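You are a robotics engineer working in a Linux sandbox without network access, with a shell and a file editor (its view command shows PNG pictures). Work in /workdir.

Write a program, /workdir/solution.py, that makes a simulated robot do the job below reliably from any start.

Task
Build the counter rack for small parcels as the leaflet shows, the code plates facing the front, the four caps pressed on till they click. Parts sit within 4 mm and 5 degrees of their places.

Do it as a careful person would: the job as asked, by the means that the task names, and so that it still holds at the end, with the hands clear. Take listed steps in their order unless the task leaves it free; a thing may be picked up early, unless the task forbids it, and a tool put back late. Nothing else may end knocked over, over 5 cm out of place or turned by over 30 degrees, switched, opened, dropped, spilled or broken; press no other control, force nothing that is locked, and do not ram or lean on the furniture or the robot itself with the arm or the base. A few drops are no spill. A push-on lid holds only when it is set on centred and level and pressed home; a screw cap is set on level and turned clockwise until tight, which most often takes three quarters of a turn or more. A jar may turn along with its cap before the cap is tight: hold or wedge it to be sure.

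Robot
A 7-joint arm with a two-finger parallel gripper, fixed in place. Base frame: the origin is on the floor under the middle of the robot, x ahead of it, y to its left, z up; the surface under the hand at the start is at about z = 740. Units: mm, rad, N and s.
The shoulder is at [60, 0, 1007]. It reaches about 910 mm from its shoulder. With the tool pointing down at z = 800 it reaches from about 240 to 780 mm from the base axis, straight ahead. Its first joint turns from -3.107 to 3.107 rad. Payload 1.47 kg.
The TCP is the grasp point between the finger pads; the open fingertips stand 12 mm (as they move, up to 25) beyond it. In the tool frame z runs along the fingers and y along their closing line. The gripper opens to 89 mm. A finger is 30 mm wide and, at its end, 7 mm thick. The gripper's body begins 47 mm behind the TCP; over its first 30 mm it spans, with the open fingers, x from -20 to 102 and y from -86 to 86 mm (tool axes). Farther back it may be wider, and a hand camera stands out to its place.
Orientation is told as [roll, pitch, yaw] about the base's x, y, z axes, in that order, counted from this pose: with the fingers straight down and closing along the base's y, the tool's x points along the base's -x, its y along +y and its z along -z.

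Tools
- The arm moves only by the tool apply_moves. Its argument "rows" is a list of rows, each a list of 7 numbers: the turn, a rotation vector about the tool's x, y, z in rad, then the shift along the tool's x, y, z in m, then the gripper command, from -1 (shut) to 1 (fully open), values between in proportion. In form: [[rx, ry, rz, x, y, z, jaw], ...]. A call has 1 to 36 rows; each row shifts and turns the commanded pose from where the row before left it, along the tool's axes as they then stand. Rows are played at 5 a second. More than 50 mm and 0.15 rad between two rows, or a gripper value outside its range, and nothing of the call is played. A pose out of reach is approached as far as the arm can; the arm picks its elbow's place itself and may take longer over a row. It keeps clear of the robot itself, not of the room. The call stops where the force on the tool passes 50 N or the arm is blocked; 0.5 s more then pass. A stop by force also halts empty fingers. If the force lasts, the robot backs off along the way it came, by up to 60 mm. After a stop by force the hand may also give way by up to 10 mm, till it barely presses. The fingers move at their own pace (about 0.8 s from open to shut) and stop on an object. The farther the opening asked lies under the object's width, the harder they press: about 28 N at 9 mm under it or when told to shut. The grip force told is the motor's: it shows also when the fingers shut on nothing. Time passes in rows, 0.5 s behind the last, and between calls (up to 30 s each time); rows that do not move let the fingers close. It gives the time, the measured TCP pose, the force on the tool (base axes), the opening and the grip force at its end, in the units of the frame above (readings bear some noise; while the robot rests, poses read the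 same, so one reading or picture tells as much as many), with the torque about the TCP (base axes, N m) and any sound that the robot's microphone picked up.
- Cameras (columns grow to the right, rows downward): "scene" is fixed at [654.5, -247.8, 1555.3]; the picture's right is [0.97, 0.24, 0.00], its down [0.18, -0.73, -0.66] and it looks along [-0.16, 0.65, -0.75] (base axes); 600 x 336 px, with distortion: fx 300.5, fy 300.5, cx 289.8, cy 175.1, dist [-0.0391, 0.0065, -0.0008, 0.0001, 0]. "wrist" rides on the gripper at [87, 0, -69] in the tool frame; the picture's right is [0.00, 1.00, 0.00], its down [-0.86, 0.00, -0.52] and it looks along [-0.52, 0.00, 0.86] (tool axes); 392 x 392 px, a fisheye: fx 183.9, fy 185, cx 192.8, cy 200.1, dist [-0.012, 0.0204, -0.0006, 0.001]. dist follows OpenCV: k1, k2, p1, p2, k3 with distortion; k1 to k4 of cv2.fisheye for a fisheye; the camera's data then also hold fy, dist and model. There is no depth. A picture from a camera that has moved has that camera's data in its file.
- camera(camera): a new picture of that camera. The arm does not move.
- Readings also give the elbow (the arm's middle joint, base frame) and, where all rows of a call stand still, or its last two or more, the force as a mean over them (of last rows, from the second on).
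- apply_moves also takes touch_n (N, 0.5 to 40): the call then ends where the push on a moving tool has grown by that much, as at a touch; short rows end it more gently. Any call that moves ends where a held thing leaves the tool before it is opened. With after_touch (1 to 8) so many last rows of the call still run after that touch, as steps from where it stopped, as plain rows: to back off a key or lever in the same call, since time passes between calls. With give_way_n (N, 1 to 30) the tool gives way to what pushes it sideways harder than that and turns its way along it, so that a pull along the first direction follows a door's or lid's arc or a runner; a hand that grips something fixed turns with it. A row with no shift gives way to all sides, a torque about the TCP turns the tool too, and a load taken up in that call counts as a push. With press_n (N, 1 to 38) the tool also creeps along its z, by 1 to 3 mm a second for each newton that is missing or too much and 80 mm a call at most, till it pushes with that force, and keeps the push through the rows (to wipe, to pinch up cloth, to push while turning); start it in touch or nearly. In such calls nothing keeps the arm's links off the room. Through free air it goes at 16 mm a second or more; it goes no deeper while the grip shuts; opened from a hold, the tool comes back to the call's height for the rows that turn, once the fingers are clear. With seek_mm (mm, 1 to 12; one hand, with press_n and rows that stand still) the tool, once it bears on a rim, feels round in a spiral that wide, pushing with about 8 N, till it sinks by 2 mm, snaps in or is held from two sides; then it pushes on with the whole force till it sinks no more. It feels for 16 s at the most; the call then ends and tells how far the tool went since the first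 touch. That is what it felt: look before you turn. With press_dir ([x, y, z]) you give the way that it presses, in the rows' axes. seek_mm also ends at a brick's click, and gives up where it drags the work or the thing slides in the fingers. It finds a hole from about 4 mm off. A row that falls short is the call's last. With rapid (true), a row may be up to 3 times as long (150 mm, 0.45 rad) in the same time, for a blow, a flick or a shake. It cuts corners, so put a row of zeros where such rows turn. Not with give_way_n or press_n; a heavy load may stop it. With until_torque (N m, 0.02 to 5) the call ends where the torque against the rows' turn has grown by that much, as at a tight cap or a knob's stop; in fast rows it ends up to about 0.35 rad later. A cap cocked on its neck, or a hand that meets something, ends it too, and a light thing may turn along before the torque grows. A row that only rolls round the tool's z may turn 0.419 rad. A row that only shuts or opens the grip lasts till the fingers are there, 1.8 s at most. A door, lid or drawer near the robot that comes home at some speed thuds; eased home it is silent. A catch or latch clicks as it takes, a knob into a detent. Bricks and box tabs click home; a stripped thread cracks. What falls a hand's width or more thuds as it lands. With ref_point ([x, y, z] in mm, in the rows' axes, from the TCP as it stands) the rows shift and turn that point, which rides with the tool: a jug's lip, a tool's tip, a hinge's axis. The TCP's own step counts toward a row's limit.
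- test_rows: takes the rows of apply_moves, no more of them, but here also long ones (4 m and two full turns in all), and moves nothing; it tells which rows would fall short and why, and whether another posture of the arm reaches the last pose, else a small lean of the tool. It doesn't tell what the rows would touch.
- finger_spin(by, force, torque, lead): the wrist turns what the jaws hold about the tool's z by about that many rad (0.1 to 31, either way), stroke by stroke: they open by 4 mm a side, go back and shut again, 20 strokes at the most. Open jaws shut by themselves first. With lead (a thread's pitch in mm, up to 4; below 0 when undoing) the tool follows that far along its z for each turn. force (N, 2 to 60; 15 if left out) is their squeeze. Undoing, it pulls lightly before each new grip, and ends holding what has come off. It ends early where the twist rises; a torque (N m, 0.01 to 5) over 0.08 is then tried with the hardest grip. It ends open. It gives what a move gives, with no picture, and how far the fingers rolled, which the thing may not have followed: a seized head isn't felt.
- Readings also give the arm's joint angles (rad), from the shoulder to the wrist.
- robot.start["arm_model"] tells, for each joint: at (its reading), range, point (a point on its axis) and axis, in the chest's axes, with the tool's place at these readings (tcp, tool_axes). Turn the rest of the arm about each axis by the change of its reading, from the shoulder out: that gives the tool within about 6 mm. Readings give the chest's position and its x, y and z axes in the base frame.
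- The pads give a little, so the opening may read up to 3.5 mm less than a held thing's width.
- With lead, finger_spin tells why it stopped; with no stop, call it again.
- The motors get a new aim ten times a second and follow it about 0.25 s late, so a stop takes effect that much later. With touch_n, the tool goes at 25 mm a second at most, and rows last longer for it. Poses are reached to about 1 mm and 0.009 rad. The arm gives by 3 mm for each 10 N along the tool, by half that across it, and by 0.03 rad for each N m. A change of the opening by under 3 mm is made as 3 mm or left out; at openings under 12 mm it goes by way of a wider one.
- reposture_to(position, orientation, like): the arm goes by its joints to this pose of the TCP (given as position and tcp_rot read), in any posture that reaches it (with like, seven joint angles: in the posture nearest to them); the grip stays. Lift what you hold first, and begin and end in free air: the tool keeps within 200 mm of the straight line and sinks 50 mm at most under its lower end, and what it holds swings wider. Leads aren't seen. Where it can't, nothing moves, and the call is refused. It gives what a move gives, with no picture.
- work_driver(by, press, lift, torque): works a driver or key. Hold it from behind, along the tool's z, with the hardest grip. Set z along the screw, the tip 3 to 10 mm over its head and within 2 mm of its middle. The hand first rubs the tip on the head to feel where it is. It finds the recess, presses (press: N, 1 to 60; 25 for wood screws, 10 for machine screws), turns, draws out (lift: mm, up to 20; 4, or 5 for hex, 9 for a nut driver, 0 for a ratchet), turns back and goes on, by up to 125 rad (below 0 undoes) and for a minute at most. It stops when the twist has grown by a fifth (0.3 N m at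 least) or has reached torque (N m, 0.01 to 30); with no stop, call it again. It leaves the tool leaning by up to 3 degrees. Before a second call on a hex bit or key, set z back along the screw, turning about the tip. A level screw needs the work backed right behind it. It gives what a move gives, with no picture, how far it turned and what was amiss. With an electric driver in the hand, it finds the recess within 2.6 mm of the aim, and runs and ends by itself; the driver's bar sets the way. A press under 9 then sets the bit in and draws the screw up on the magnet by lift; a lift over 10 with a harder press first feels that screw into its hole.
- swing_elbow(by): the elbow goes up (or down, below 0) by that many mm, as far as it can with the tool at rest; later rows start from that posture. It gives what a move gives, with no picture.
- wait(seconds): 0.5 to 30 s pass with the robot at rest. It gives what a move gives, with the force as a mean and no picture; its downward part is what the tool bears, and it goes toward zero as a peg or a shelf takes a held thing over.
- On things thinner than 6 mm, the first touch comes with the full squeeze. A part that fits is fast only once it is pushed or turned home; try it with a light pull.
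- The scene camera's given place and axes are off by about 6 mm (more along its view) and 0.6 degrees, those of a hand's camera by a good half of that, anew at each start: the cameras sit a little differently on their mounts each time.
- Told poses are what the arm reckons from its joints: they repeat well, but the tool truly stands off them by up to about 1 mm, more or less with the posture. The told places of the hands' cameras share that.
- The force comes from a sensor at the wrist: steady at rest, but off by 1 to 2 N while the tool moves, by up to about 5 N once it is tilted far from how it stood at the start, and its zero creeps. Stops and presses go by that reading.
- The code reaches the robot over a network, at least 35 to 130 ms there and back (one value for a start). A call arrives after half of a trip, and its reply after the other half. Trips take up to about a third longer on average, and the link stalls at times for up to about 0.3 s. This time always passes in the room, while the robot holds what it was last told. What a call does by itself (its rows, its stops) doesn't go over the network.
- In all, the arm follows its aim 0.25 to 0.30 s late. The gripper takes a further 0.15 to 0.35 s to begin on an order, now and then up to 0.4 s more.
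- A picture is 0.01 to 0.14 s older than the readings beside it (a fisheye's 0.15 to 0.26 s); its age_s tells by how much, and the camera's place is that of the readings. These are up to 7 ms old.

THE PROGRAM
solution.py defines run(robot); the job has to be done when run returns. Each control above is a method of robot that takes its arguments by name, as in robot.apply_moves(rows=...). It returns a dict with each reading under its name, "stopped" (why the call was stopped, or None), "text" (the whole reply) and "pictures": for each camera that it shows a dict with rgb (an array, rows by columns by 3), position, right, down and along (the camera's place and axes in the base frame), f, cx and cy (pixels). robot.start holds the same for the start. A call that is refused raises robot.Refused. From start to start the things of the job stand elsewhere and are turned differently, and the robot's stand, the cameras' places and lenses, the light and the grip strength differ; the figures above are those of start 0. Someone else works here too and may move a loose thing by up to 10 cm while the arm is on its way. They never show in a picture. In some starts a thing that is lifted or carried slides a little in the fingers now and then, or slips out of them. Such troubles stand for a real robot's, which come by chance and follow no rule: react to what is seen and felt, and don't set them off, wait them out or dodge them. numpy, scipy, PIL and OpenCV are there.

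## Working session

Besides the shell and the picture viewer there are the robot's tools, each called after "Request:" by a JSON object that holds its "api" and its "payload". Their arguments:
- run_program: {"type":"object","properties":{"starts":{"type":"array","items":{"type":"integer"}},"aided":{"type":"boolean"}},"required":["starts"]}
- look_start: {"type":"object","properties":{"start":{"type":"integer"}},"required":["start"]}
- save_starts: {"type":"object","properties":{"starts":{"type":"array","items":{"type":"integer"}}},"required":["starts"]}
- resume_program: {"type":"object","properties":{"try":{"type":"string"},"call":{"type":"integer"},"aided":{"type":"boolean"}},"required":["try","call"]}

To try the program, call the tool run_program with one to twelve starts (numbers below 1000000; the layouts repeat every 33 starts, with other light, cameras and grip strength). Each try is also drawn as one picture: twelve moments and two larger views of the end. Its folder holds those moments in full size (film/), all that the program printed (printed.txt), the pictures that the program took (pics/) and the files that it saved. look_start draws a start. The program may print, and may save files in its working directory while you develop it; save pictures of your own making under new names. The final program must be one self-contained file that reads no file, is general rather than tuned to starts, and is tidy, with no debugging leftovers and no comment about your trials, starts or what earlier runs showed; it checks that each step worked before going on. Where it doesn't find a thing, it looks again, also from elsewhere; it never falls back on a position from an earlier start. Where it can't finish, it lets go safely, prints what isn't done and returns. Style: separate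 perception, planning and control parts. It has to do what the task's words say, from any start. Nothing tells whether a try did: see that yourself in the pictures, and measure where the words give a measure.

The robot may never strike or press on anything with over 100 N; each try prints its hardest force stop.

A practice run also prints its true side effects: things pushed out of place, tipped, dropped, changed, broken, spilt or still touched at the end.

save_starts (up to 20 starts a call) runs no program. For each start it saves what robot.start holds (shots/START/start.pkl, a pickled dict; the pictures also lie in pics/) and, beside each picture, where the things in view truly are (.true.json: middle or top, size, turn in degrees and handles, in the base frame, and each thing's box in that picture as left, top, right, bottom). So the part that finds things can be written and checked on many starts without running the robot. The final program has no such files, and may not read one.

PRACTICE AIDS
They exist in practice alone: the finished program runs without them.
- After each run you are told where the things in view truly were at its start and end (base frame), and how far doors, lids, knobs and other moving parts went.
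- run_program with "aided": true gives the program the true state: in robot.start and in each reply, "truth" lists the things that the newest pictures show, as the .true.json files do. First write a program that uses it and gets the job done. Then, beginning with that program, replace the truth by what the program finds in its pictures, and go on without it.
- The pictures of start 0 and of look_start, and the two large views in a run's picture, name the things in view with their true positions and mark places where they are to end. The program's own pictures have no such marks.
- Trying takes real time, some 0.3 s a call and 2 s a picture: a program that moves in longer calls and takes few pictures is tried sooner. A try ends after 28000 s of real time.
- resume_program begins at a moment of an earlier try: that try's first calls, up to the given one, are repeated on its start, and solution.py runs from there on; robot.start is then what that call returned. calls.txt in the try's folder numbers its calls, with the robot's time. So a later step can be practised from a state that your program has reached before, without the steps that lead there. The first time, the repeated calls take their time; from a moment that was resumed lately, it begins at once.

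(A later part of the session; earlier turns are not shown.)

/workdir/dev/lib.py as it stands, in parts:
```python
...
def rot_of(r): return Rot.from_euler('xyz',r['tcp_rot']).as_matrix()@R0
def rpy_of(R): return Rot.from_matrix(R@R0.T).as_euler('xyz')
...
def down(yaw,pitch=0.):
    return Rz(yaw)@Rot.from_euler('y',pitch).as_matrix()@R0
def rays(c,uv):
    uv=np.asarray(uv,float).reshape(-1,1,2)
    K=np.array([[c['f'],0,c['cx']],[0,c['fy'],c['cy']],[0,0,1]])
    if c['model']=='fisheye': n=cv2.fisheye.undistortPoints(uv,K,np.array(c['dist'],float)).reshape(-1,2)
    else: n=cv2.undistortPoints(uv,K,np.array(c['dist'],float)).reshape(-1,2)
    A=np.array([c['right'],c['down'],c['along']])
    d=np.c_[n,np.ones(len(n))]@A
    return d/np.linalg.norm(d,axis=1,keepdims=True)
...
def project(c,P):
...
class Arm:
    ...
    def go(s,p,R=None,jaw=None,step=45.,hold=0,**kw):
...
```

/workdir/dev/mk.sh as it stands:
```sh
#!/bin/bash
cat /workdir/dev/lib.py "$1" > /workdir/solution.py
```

View /workdir/dev/a.png

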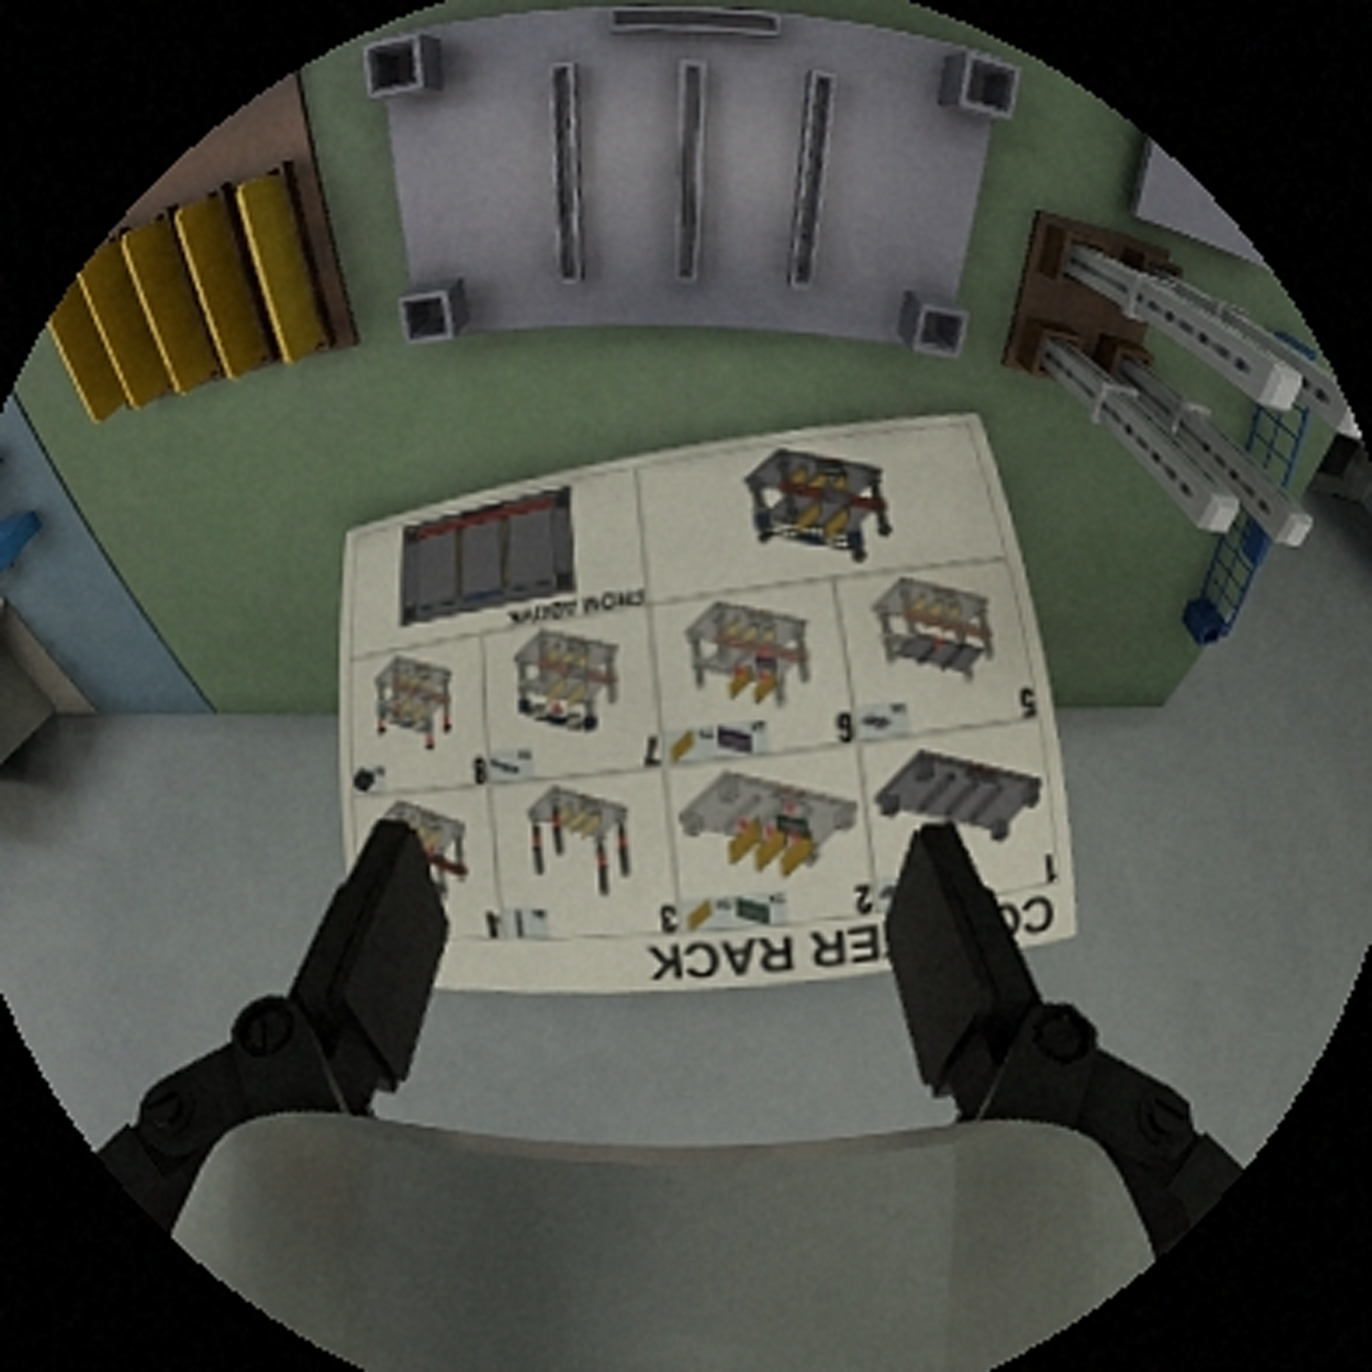

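View /workdir/runs/004_start0/film.png

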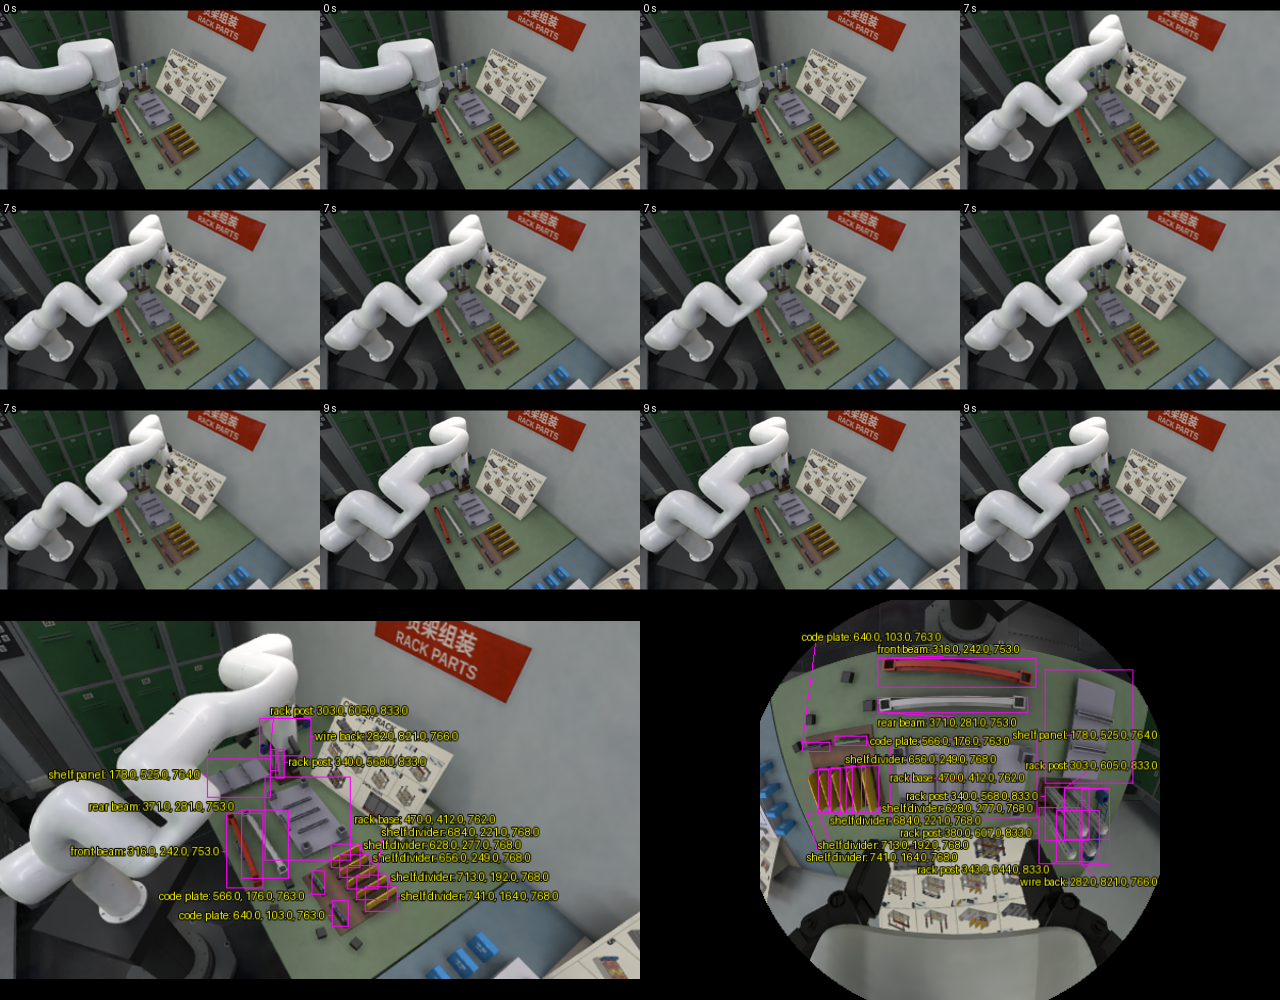

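```bash
cd /workdir; cat >> dev/lib.py <<'E'
def tri(cams,uvs):
    A=np.zeros((3,3));b=np.zeros(3)
    for c,uv in zip(cams,uvs):
        d=rays(c,[uv])[0];M=np.eye(3)-np.outer(d,d);A+=M;b+=M@np.array(c['position'])
    return np.linalg.solve(A,b)
class Kin:
    def __init__(s,start):
        m=start['arm_model'];o=np.array(start['chest position']);A=np.array(start['chest axes']).T
        s.q0=np.array(m['at']);s.rng=np.array(m['range'])
        s.pt=np.array(m['point'])@A.T+o;s.ax=np.array(m['axis'])@A.T
        s.ax/=np.linalg.norm(s.ax,axis=1,keepdims=True)
        s.tcp=A@np.array(m['tcp'])+o;s.R=Rot.from_matrix(A@np.array(m['tool_axes']).T).as_matrix()
    def fk(s,q):
        R=np.eye(3);t=np.zeros(3);pts=[];axs=[]
        Rs=Rot.from_rotvec(s.ax*(np.array(q)-s.q0)[:,None]).as_matrix()
        for i in range(7):
            pts.append(R@s.pt[i]+t);axs.append(R@s.ax[i])
            t=t+R@(s.pt[i]-Rs[i]@s.pt[i]);R=R@Rs[i]
        return R@s.tcp+t,R@s.R,np.array(pts),np.array(axs)
    def ik(s,p,R,q=None):
        best=None
        az=np.arctan2(p[1],p[0]-60)
        for j7 in (-2,0,2):
            q=np.array([az,0.2,0,1.5,0,1.3,j7])
            for it in range(100):
                pp,RR,pts,axs=s.fk(q)
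                e=np.r_[(p-pp)/300,Rot.from_matrix(R@RR.T).as_rotvec()]
                J=np.vstack([np.cross(axs,pp-pts).T/300,axs.T])
                Ji=J.T@np.linalg.inv(J@J.T+1e-3*np.eye(6))
                g=np.zeros(7);g[2]=-0.3*q[2]
                dq=Ji@e+(np.eye(7)-Ji@J)@g
                q=np.clip(q+dq*min(1,0.3/np.abs(dq).max()),s.rng[:,0]+.03,s.rng[:,1]-.03)
                if np.abs(dq).max()<1e-4:break
            c=np.linalg.norm(e)*100+abs(q[2])*.1
            if best is None or c<best[0]:best=(c,q,np.linalg.norm(e))
        return best[1],best[2]
E
python3 - <<'E'
import sys; sys.path.insert(0,'/workdir/dev')
from lib import *
s=pickle.load(open('/workdir/shots/0/start.pkl','rb'))
c=s['pictures']['scene']
w=pickle.load(open('/workdir/runs/004_start0/e1.pkl','rb'))['leaf2']['pictures']['wrist']
def px(x,y): return [(x+.5)/4.5-.5+180,(y+.5)/4.5-.5+50]
def pw(x,y): return [(x+.5)/3.5-.5,(y+.5)/3.5-.5]
print(tri([c,w],[px(502,425),pw(978,413)]),tri([c,w],[px(882,703),pw(347,530)]),tri([c,w],[px(638,97),pw(1075,935)]))
k=Kin(s)
print(k.fk([0,0,0,0,0,0,0]))
print(k.fk([2.719, -0.368, -1.738, 1.67, -0.37, 1.414, -2.899])[0])
for r in (600,700,750,800,820,840,860):
  print(r,[round(k.ik(np.array([r+60,0,z]),down(np.pi))[1],3) for z in (750,800,850,900,950,1000,1050,1100)])
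E
```

```text
[441.05980256 638.30352217 721.19363624] [789.88099429 385.08420771 744.51458261] [ 527.55813687  737.39753001 1005.61668692]
(array([-4.09106590e+01, -1.05461341e-01,  1.88913601e+03]), array([[-9.99999991e-01, -1.36783980e-04, -1.63508292e-05],
       [ 1.36784122e-04, -9.99999991e-01, -8.68441697e-06],
       [-1.63496412e-05, -8.68665343e-06,  1.00000000e+00]]), array([[ 6.00000000e+01, -2.00000000e-01,  1.00690000e+03],
       [ 6.00000000e+01, -2.00000000e-01,  1.00690000e+03],
       [ 6.00272551e+01, -1.65961627e-01,  1.29992078e+03],
       [ 1.12569193e+02, -1.84958724e-01,  1.29985452e+03],
       [ 3.50398804e+01, -2.02386341e-01,  1.64233631e+03],
       [ 3.50398804e+01, -2.02386341e-01,  1.64233631e+03],
       [-4.09279911e+01, -1.54061717e-01,  1.73933595e+03]]), array([[ 0.00000000e+00,  0.00000000e+00,  1.00000000e+00],
       [ 1.01582374e-04,  9.99999995e-01,  0.00000000e+00],
       [ 6.48526188e-05, -3.76072121e-05,  9.99999997e-01],
       [ 1.37711854e-04,  9.99999990e-01, -1.63124946e-05],
       [ 1.62984495e-05,  3.62504324e-05,  9.99999999e-01],
       [ 1.15118497e-04,  9.99999993e-01, -1.17533308e-05],
       [-1.76506832e-05, -7.64424220e-06,  1.00000000e+00]]))
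[ 429.74316849  350.77465155 1050.09648403]
600 [np.float64(0.0), np.float64(0.0), np.float64(0.0), np.float64(0.0), np.float64(0.0), np.float64(0.0), np.float64(0.0), np.float64(0.0)]
700 [np.float64(0.0), np.float64(0.0), np.float64(0.0), np.float64(0.0), np.float64(0.01), np.float64(0.065), np.float64(0.125), np.float64(0.178)]
750 [np.float64(0.07), np.float64(0.077), np.float64(0.097), np.float64(0.124), np.float64(0.16), np.float64(0.196), np.float64(0.236), np.float64(0.32)]
800 [np.float64(0.22), np.float64(0.233), np.float64(0.228), np.float64(0.255), np.float64(0.27), np.float64(0.34), np.float64(0.394), np.float64(0.441)]
820 [np.float64(0.293), np.float64(0.289), np.float64(0.293), np.float64(0.283), np.float64(0.352), np.float64(0.4), np.float64(0.444), np.float64(0.458)]
840 [np.float64(0.35), np.float64(0.335), np.float64(0.339), np.float64(0.376), np.float64(0.416), np.float64(0.454), np.float64(0.478), np.float64(0.513)]
860 [np.float64(0.398), np.float64(0.375), np.float64(0.402), np.float64(0.439), np.float64(0.474), np.float64(0.499), np.float64(0.558), np.float64(0.58)]
```

```bash
cd /workdir; cat > dev/e2.py <<'E'
CAM=np.array([87.,0,-69])
def camR(d,flip,roll=0.):
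    yaw=np.arctan2(d[1],d[0]);el=np.arccos(-d[2])
    if flip: R=down(yaw+np.pi,el+0.541)
    else: R=down(yaw,-(el-0.541))
    return Rot.from_rotvec(d*roll).as_matrix()@R
def jump(arm,kin,p,R):
    q,e=kin.ik(p,R)
    try:
        r=arm.robot.reposture_to(position=[float(x) for x in p],orientation=[float(x) for x in rpy_of(R)],like=[float(x) for x in q])
    except arm.robot.Refused as ex:
        print('refused',ex,q,e);return False
    arm.last=r;arm.p=np.array(r['position']);arm.R=rot_of(r)
    print('jump',np.round(q,2),round(e,3),r['joint angles'],r['stopped'])
    return True
def run(robot):
    arm=Arm(robot);shots={};kin=Kin(robot.start)
    BL=np.array([447,622,742.]);ex=np.array([343,-237,0.]);ey=np.array([80,115,263.])
    n=np.cross(ex,ey);n/=np.linalg.norm(n);print(n)
    R=camR(-n,True)
    t=BL+.5*ex+.8*ey
    jump(arm,kin,t+n*220-R@CAM+[0,0,40],R)
    for v,us in ((.78,(.13,.38,.62,.87)),(.52,(.87,.62,.38,.13))):
        for u in us:
            t=BL+u*ex+v*ey
            r=arm.go(t+n*150-R@CAM,R)
            print(u,v,r['position'],r['stopped'],r['joint angles'])
            shots[u,v]=robot.camera(camera='wrist')
        arm.go(arm.p+n*10+[0,0,20]) if v<.6 else None
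        if v<.6: break
    arm.go(arm.p+[0,0,120]+n*30)
    R=camR(-n,False,0.0)
    R=down(np.arctan2(-n[1],-n[0]),-.3)
    jump(arm,kin,np.array([500,450,1030.]),R)
    for u in (.3,.75):
        t=BL+u*ex+.15*ey
        d=-n+np.array([0,0,-.5]);d/=np.linalg.norm(d);R=camR(d,False)
        r=arm.go(t-d*175-R@CAM,R)
        print(u,r['position'],r['stopped'],r['joint angles'])
        shots[u,.15]=robot.camera(camera='wrist')
    pickle.dump(shots,open('e2.pkl','wb'))
E
dev/mk.sh dev/e2.py
```

```text
(no output)
```

Request:
{"api": "run_program", "payload": {"starts": [0]}}

```text
start 0: the program ran to its end; ended at 33 s after 24 calls; force stops 0; side effects: none; picture: runs/005_start0/film.png
truly, at the start (base frame, mm): rack base middle [470.0, 412.0, 762.0], turned -47.0 degrees; rack post middle [343.0, 644.0, 833.0], turned -45.0 degrees; rack post middle [380.0, 607.0, 833.0], turned -45.0 degrees; rack post middle [303.0, 605.0, 833.0], turned -45.0 degrees; rack post middle [340.0, 568.0, 833.0], turned -45.0 degrees; front beam middle [316.0, 242.0, 753.0], turned -51.0 degrees; rear beam middle [371.0, 281.0, 753.0], turned -44.0 degrees; shelf panel middle [178.0, 525.0, 764.0], turned 45.0 degrees; wire back middle [282.0, 821.0, 766.0], turned 61.0 degrees; shelf divider middle [628.0, 277.0, 768.0], turned -45.0 degrees; shelf divider middle [656.0, 249.0, 768.0], turned -45.0 degrees; shelf divider middle [684.0, 221.0, 768.0], turned -45.0 degrees; shelf divider middle [713.0, 192.0, 768.0], turned -45.0 degrees; shelf divider middle [741.0, 164.0, 768.0], turned -45.0 degrees; code plate middle [566.0, 176.0, 763.0], turned -45.0 degrees; code plate middle [640.0, 103.0, 763.0], turned -45.0 degrees
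truly, at the end (base frame, mm): rack base middle [470.0, 412.0, 762.0], turned -47.0 degrees; rack post middle [343.0, 644.0, 833.0], turned -45.0 degrees; rack post middle [380.0, 607.0, 833.0], turned -45.0 degrees; rack post middle [340.0, 568.0, 833.0], turned -45.0 degrees; front beam middle [316.0, 242.0, 753.0], turned -51.0 degrees; rear beam middle [371.0, 281.0, 753.0], turned -44.0 degrees; shelf panel middle [178.0, 525.0, 764.0], turned 45.0 degrees; wire back middle [282.0, 821.0, 766.0], turned 61.0 degrees; shelf divider middle [628.0, 277.0, 768.0], turned -45.0 degrees; shelf divider middle [656.0, 249.0, 768.0], turned -45.0 degrees; shelf divider middle [684.0, 221.0, 768.0], turned -45.0 degrees; shelf divider middle [713.0, 192.0, 768.0], turned -45.0 degrees; shelf divider middle [741.0, 164.0, 768.0], turned -45.0 degrees; code plate middle [566.0, 176.0, 763.0], turned -45.0 degrees; code plate middle [640.0, 103.0, 763.0], turned -45.0 degrees; post cap middle [488.0, 161.0, 747.0], turned -50.0 degrees
[-0.5017246  -0.72612463  0.47012281]
jump [ 0.66  0.5   0.    1.79  2.72  0.82 -2.82] 0.0 [0.67, 0.501, -0.012, 1.789, 2.719, 0.824, -2.826] None
0.13 0.78 [522.0, 631.3, 934.8] None [0.944, 0.74, -0.026, 1.621, 3.054, 0.843, -3.063]
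0.38 0.78 [602.3, 573.3, 934.1] None [0.838, 0.77, -0.077, 1.585, 2.939, 0.855, -2.943]
0.62 0.78 [689.1, 515.7, 934.5] None [0.702, 0.867, -0.126, 1.426, 2.683, 0.864, -2.709]
0.87 0.78 [773.9, 456.4, 934.5] None [0.579, 1.028, -0.18, 1.164, 2.506, 0.859, -2.494]
0.87 0.52 [753.2, 428.1, 866.6] None [0.539, 1.049, -0.157, 1.325, 2.555, 1.019, -2.621]
0.62 0.52 [668.1, 485.3, 865.8] None [0.644, 0.901, -0.082, 1.581, 2.716, 1.03, -2.826]
0.38 0.52 [586.7, 542.8, 865.7] None [0.752, 0.826, -0.012, 1.716, 2.882, 1.04, -2.986]
0.13 0.52 [510.3, 594.7, 866.3] None [0.942, 0.792, -0.045, 1.778, 3.067, 1.056, -3.068]
jump [ 0.78  0.29 -0.    1.58  0.07  0.97  2.93] 0.0 [0.798, 0.298, -0.021, 1.574, 0.075, 0.981, 2.92] None
0.3 [552.0, 553.6, 862.5] None [0.85, 0.951, -0.024, 0.972, 0.054, 1.019, 2.986]
0.75 [659.2, 476.1, 860.5] None [0.654, 1.283, -0.009, 0.374, 0.075, 1.295, 2.819]
```

```bash
cd /workdir; cat > dev/v1.py <<'E'
import sys; sys.path.insert(0,'/workdir/dev')
from lib import *
S=pickle.load(open('/workdir/runs/005_start0/e2.pkl','rb'))
BL=np.array([447,622,742.]);ex=np.array([343,-237,0.]);ey=np.array([80,115,263.])
T={}
for (u,v),r in S.items():
    c=r['pictures']['wrist']
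    w=.17 if v>.2 else .3
    a,b=np.meshgrid(np.linspace(u-w,u+w,700),np.linspace(v+w*1.4,v-w*1.4,700))
    uv=project(c,BL+a[...,None]*ex+b[...,None]*ey).astype(np.float32)
    im=cv2.remap(c['rgb'][...,::-1].copy(),uv[...,0],uv[...,1],cv2.INTER_LANCZOS4)
    T[u,v]=np.clip(im*1.4,0,255).astype(np.uint8)
cv2.imwrite('dev/a.png',np.vstack([np.hstack([T[.13,.78],T[.38,.78]]),np.hstack([T[.62,.78],T[.87,.78]])]))
cv2.imwrite('dev/b.png',np.vstack([np.hstack([T[.13,.52],T[.38,.52]]),np.hstack([T[.62,.52],T[.87,.52]])]))
cv2.imwrite('dev/c.png',np.hstack([T[.3,.15],T[.75,.15]]))
E
python3 dev/v1.py
```

```text
(no output)
```

View /workdir/dev/a.png

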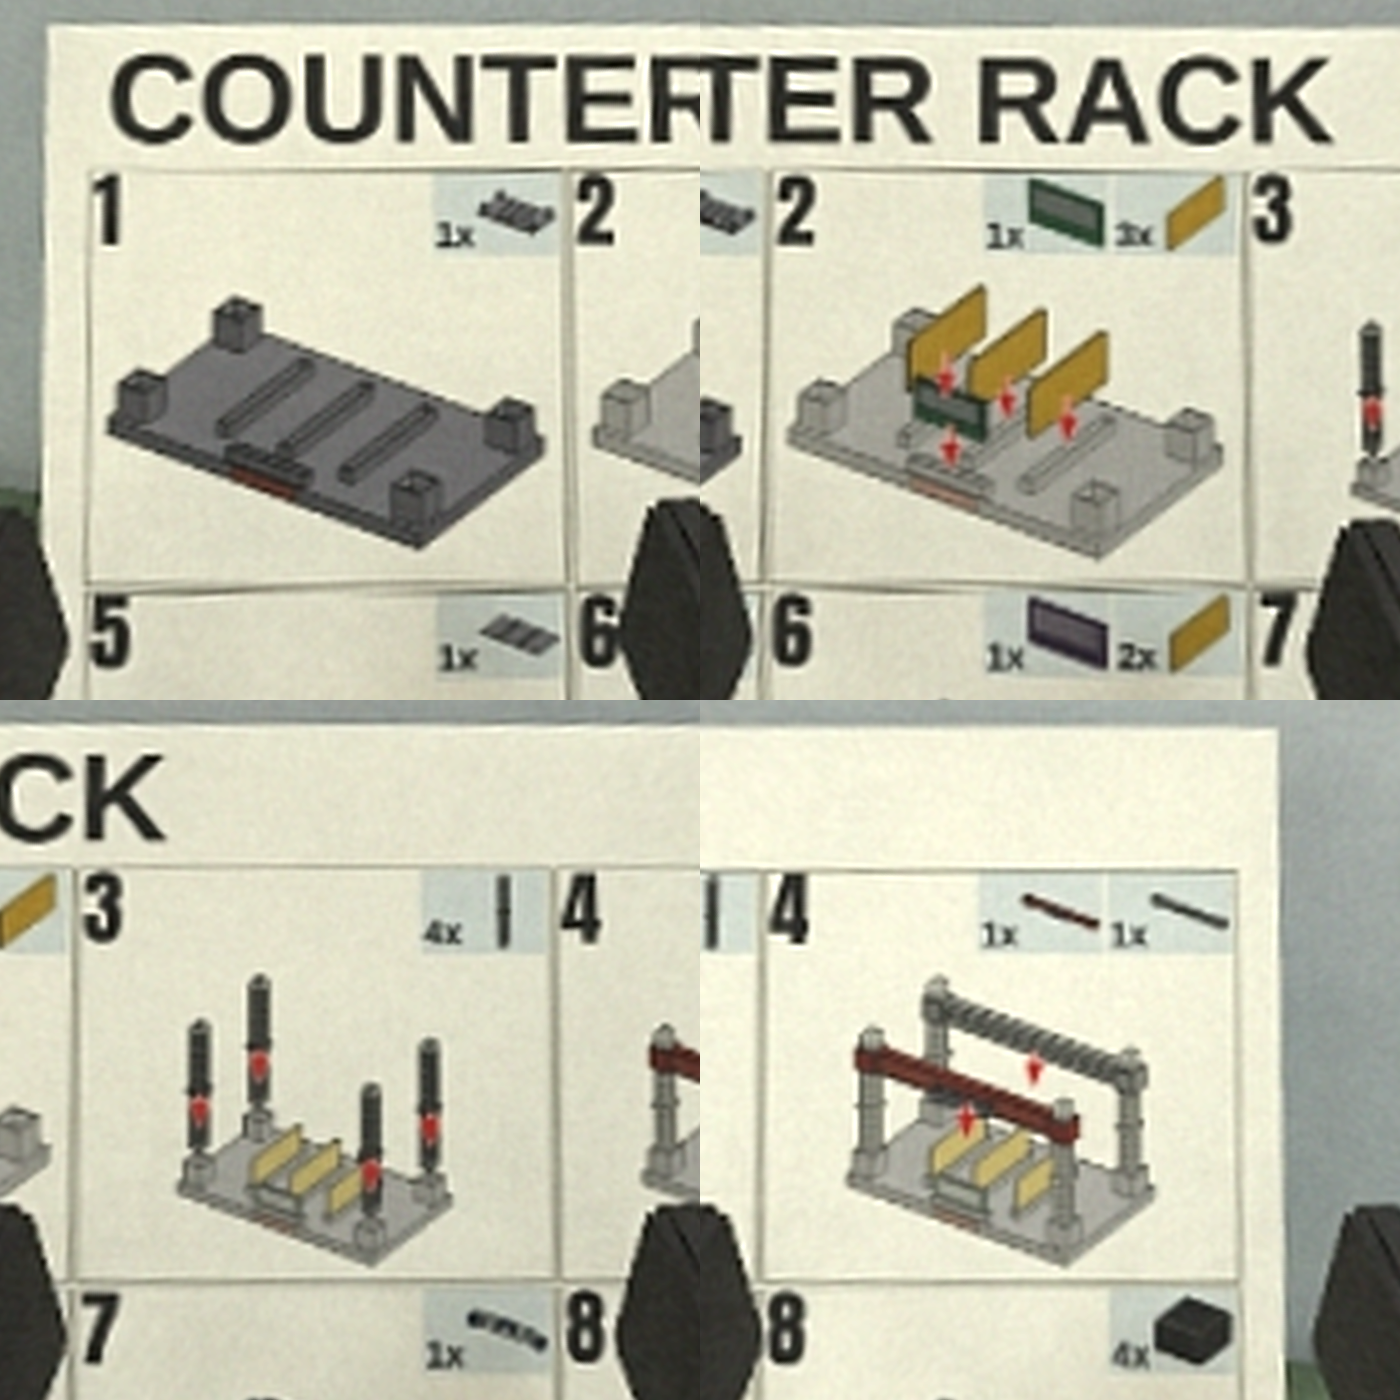

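View /workdir/dev/b.png

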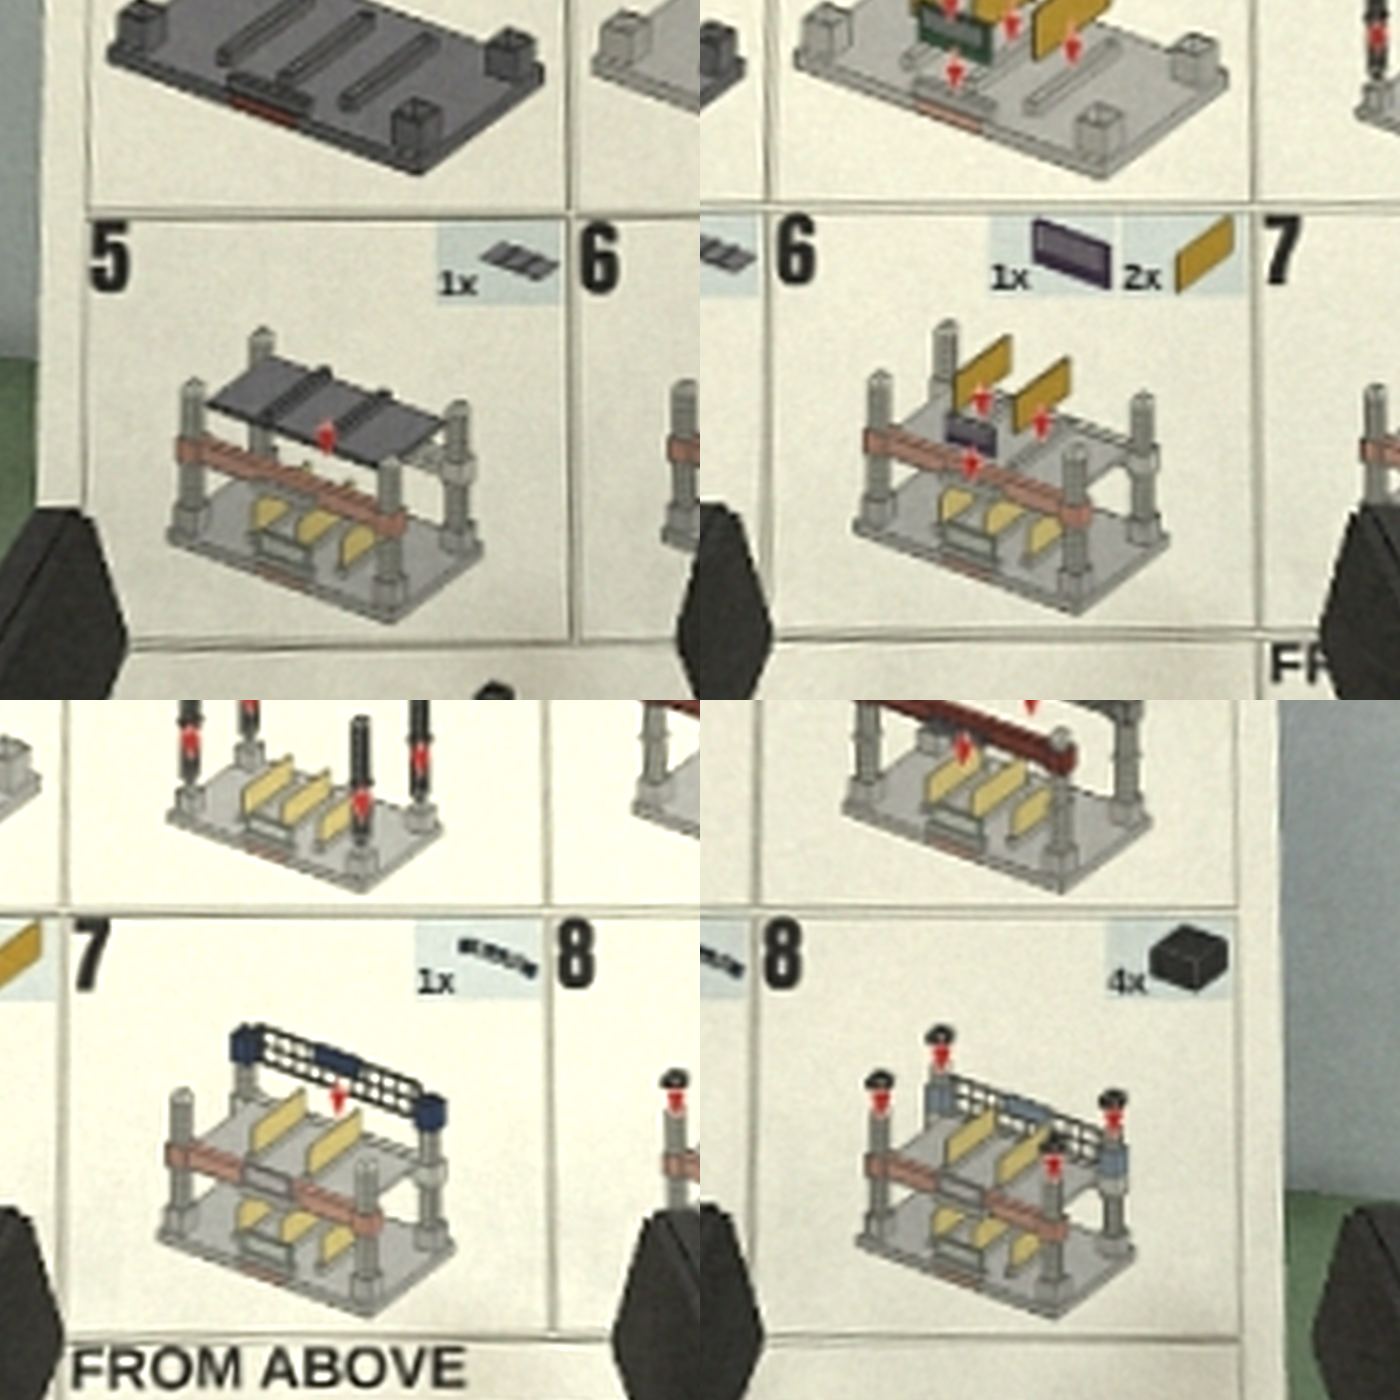

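View /workdir/dev/c.png

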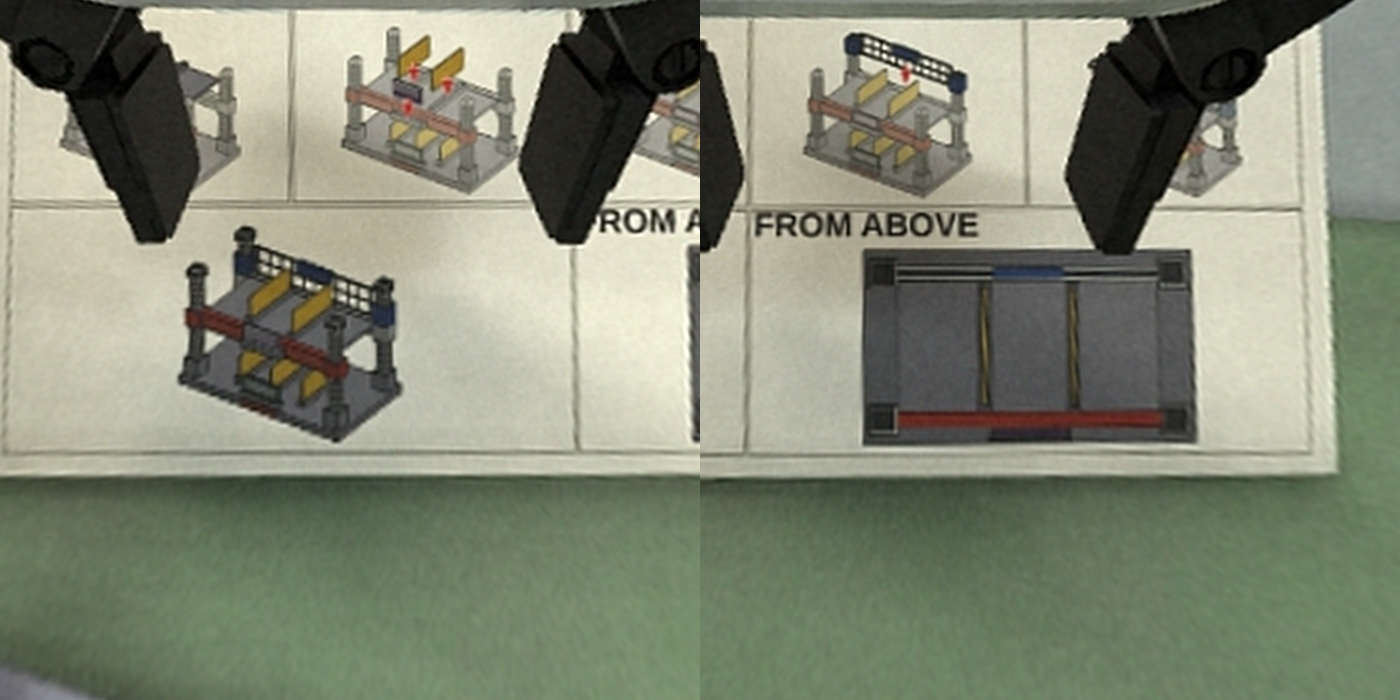

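```bash
cd /workdir; cat >> dev/lib.py <<'E'
CAM=np.array([87.,0,-69])
def camR(d,flip,roll=0.):
    yaw=np.arctan2(d[1],d[0]);el=np.arccos(-d[2])
    if flip: R=down(yaw+np.pi,el+0.541)
    else: R=down(yaw,-(el-0.541))
    return Rot.from_rotvec(d*roll).as_matrix()@R
def jump(arm,kin,p,R):
    q,e=kin.ik(p,R)
    try:
        r=arm.robot.reposture_to(position=[float(x) for x in p],orientation=[float(x) for x in rpy_of(R)],like=[float(x) for x in q])
    except arm.robot.Refused as ex:
        print('refused',ex,q,e);return False
    arm.last=r;arm.p=np.array(r['position']);arm.R=rot_of(r)
    if r['stopped']:print('jump',np.round(q,2),round(e,3),r['joint angles'],r['stopped'])
    return True
E
cat > dev/e3.py <<'E'
def run(robot):
    arm=Arm(robot);shots={};kin=Kin(robot.start)
    def view(name,t,yaw,el,dist,safe=1010):
        # camera looks along horizontal direction yaw (deg), el deg off the vertical
        yaw=np.radians(yaw);el=np.radians(el)
        d=np.array([np.cos(yaw)*np.sin(el),np.sin(yaw)*np.sin(el),-np.cos(el)])
        R=down(yaw,-(el-0.541))
        p=np.array(t,float)-d*dist-R@CAM
        if kin.ik(p,R)[1]>.01: print(name,'unreachable');return
        up=p.copy();up[2]=max(up[2],safe)
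        while kin.ik(up,R)[1]>.005: up[:2]*=.97
        if not jump(arm,kin,up,R):return
        r=arm.go(p,R,hold=2)
        if r['stopped']:print(name,r['stopped'])
        shots[name]=robot.camera(camera='wrist')
        arm.go(up,R)
    B=np.array([470,412,760.]);ex=np.array([np.cos(np.radians(-47)),np.sin(np.radians(-47)),0]);ey=np.array([-ex[1],ex[0],0])
    view('base_a',B,55,15,200)
    view('base_b',B,225,15,200)
    view('base_c',B,-47,15,200)
    view('base_d',B-ey*70,55,50,150)
    view('base_e',B+ex*125-ey*65+[0,0,20],20,10,130)
    view('base_f',B+ex*125+ey*65+[0,0,20],-47,0,130)
    view('base_g',B,-47,0,135)
    view('fbeam_a',[316,242,760],55,5,170)
    view('fbeam_b',[316,242,760],55,45,140)
    view('fbeam_c',[316,242,760],220,30,150)
    view('fbeam_d',[395,145,760],-51,5,125)
    view('rbeam_d',[461,194,760],220,20,130)
    view('plate_a',[566,176,765],45,55,130)
    view('plate_b',[640,103,765],45,55,130)
    view('plate_c',[600,140,765],225,40,190)
    view('div_a',[684,221,780],-45,5,170)
    view('div_b',[741,164,770],135,50,150)
    view('cap_a',[481,77,750],45,35,130)
    view('cap_b',[481,77,750],100,0,125)
    view('panel_a',[178,525,765],135,5,170)
    view('panel_b',[178,525,760],135,55,190)
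    view('panel_c',[178,525,760],45,55,220)
    view('post_a',[340,606,920],45,0,140,1040)
    view('post_b',[340,568,850],100,60,190)
    view('post_c',[340,568,780],100,60,190)
    view('wire_a',[230,727,770],100,30,190)
    view('wire_b',[282,821,770],90,50,260)
    pickle.dump(shots,open('e3.pkl','wb'))
E
dev/mk.sh dev/e3.py
```

```text
(no output)
```

Request:
{"api": "run_program", "payload": {"starts": [0], "aided": true}}

```text
start 0: the program ran to its end; ended at 172 s after 92 calls; force stops 0; side effects: none; picture: runs/006_start0/film.png
truly, at the start (base frame, mm): rack base middle [470.0, 412.0, 762.0], turned -47.0 degrees; rack post middle [343.0, 644.0, 833.0], turned -45.0 degrees; rack post middle [380.0, 607.0, 833.0], turned -45.0 degrees; rack post middle [303.0, 605.0, 833.0], turned -45.0 degrees; rack post middle [340.0, 568.0, 833.0], turned -45.0 degrees; front beam middle [316.0, 242.0, 753.0], turned -51.0 degrees; rear beam middle [371.0, 281.0, 753.0], turned -44.0 degrees; shelf panel middle [178.0, 525.0, 764.0], turned 45.0 degrees; wire back middle [282.0, 821.0, 766.0], turned 61.0 degrees; shelf divider middle [628.0, 277.0, 768.0], turned -45.0 degrees; shelf divider middle [656.0, 249.0, 768.0], turned -45.0 degrees; shelf divider middle [684.0, 221.0, 768.0], turned -45.0 degrees; shelf divider middle [713.0, 192.0, 768.0], turned -45.0 degrees; shelf divider middle [741.0, 164.0, 768.0], turned -45.0 degrees; code plate middle [566.0, 176.0, 763.0], turned -45.0 degrees; code plate middle [640.0, 103.0, 763.0], turned -45.0 degrees
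truly, at the end (base frame, mm): rack base middle [470.0, 412.0, 762.0], turned -47.0 degrees; rack post middle [343.0, 644.0, 833.0], turned -45.0 degrees; rack post middle [380.0, 607.0, 833.0], turned -45.0 degrees; rack post middle [303.0, 605.0, 833.0], turned -45.0 degrees; rack post middle [340.0, 568.0, 833.0], turned -45.0 degrees; front beam middle [316.0, 242.0, 753.0], turned -51.0 degrees; rear beam middle [371.0, 281.0, 753.0], turned -44.0 degrees; shelf panel middle [178.0, 525.0, 764.0], turned 45.0 degrees; wire back middle [282.0, 821.0, 766.0], turned 61.0 degrees; shelf divider middle [628.0, 277.0, 768.0], turned -45.0 degrees; shelf divider middle [656.0, 249.0, 768.0], turned -45.0 degrees; shelf divider middle [684.0, 221.0, 768.0], turned -45.0 degrees; shelf divider middle [713.0, 192.0, 768.0], turned -45.0 degrees; shelf divider middle [741.0, 164.0, 768.0], turned -45.0 degrees; code plate middle [566.0, 176.0, 763.0], turned -45.0 degrees; code plate middle [640.0, 103.0, 763.0], turned -45.0 degrees
div_a unreachable
div_b unreachable
post_a unreachable
wire_a unreachable
```

```bash
cd /workdir; cat > dev/v2.py <<'E'
import sys; sys.path.insert(0,'/workdir/dev')
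from lib import *
S=pickle.load(open(sys.argv[1],'rb'))
def tile(n,sc=2.3):
    im=S[n]['pictures']['wrist']['rgb'][:330,:,::-1]
    im=cv2.resize(np.clip(im*1.5,0,255).astype(np.uint8),None,fx=sc,fy=sc,interpolation=cv2.INTER_CUBIC)
    cv2.putText(im,str(n),(10,25),0,.8,(0,255,255),2);return im
for out,names in zip('abcdefg',[a.split(',') for a in sys.argv[2:]]):
    t=[tile(n) for n in names]
    while len(t)%2:t.append(t[0]*0)
    cv2.imwrite(f'dev/{out}.png',np.vstack([np.hstack(t[i:i+2]) for i in range(0,len(t),2)]))
E
python3 dev/v2.py runs/006_start0/e3.pkl base_a,base_d,base_e,base_g fbeam_a,fbeam_b,fbeam_c,fbeam_d plate_a,plate_b,plate_c,cap_a panel_a,panel_b,panel_c,wire_b post_b,post_c,rbeam_d,cap_b
```

```text
(no output)
```

View /workdir/dev/a.png

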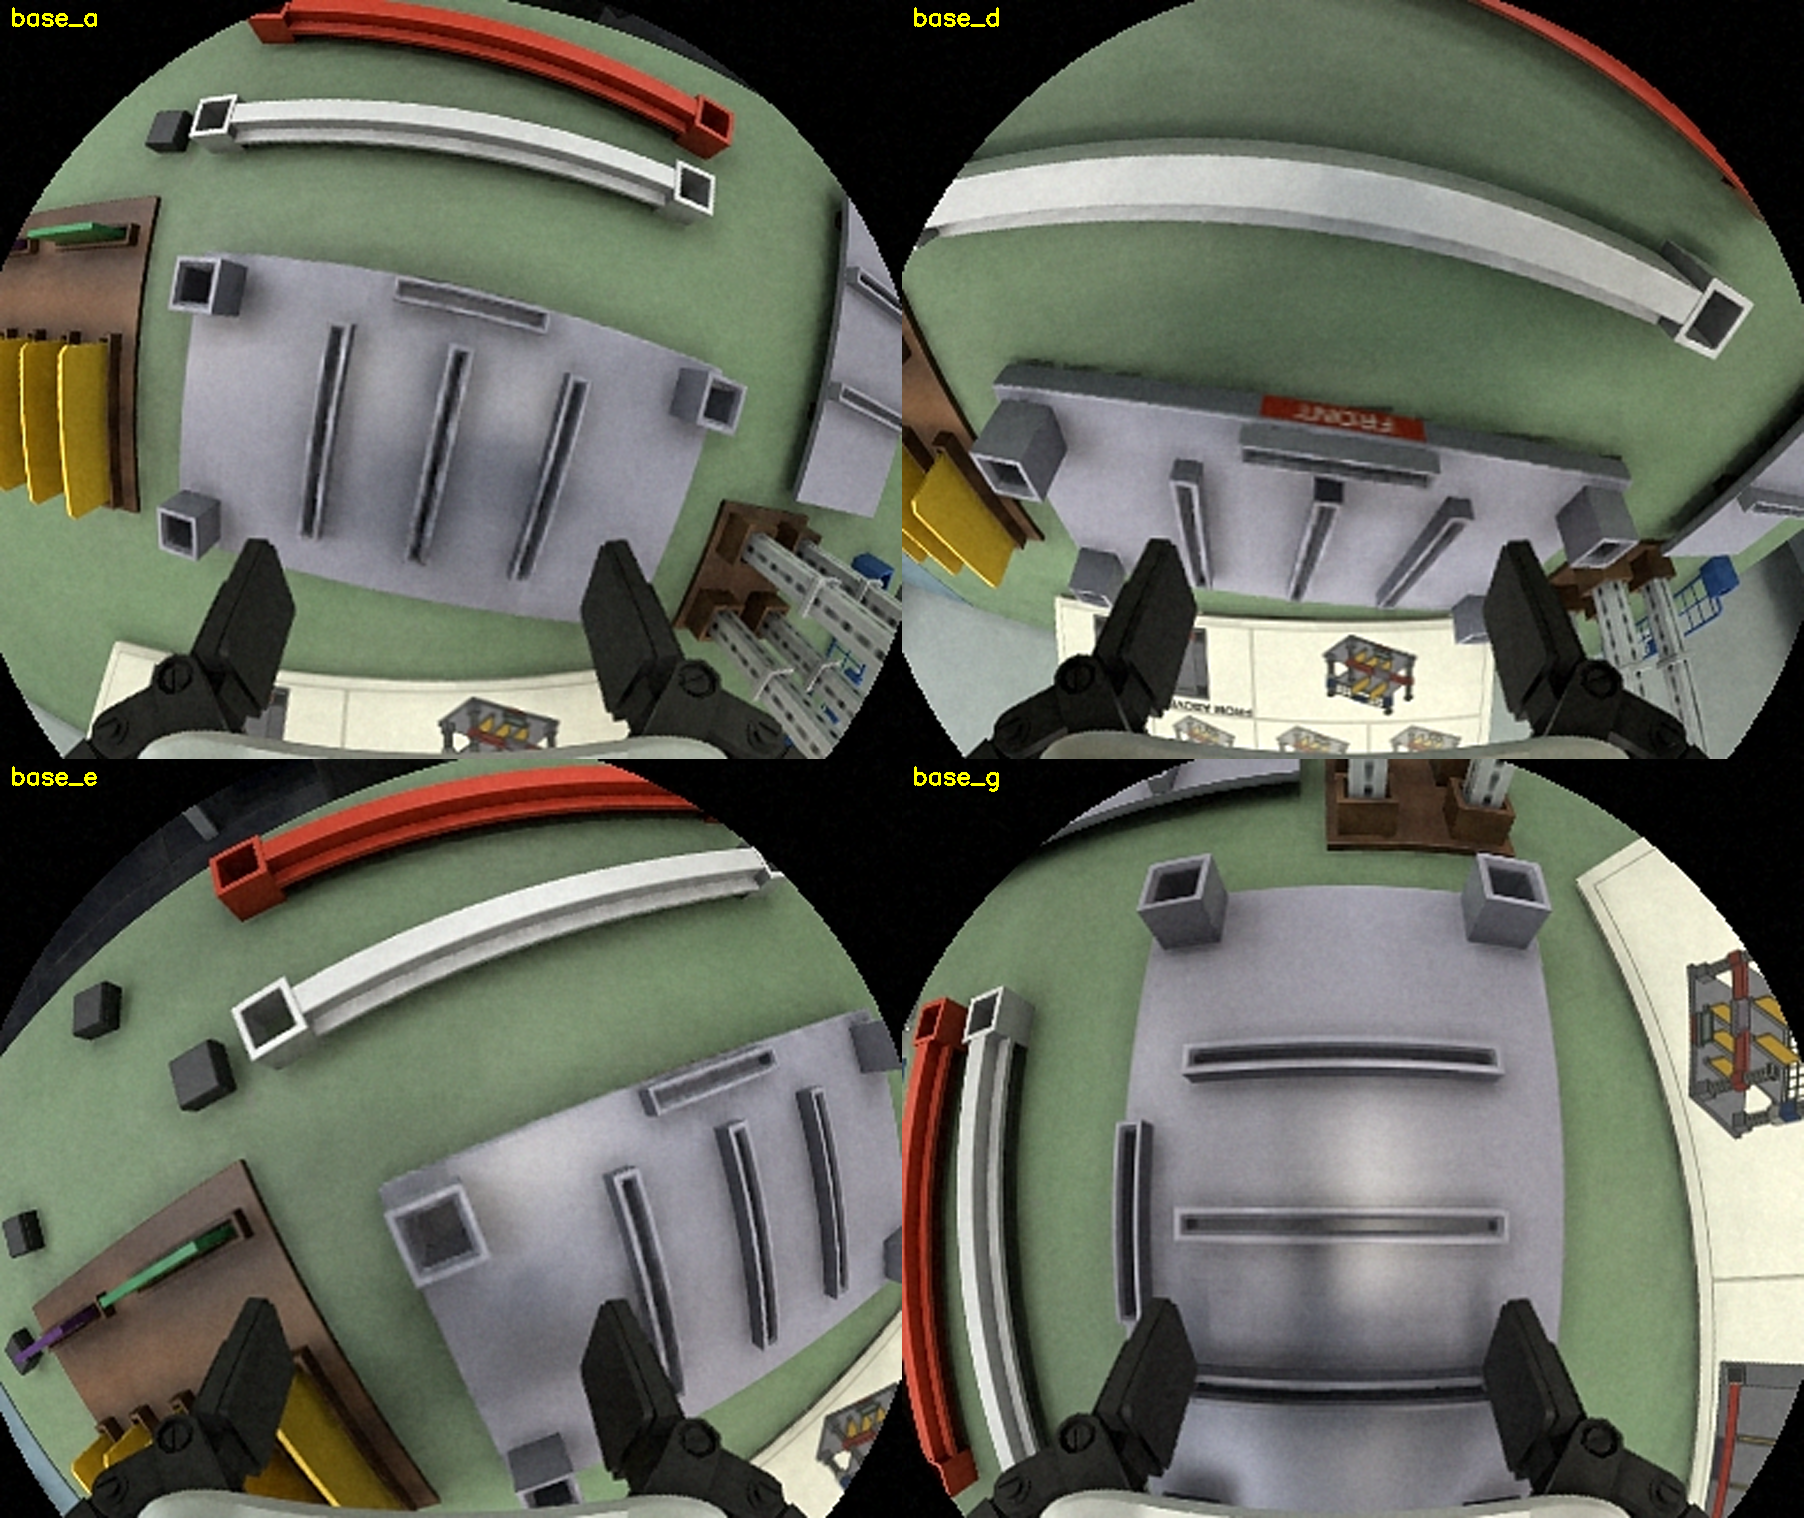

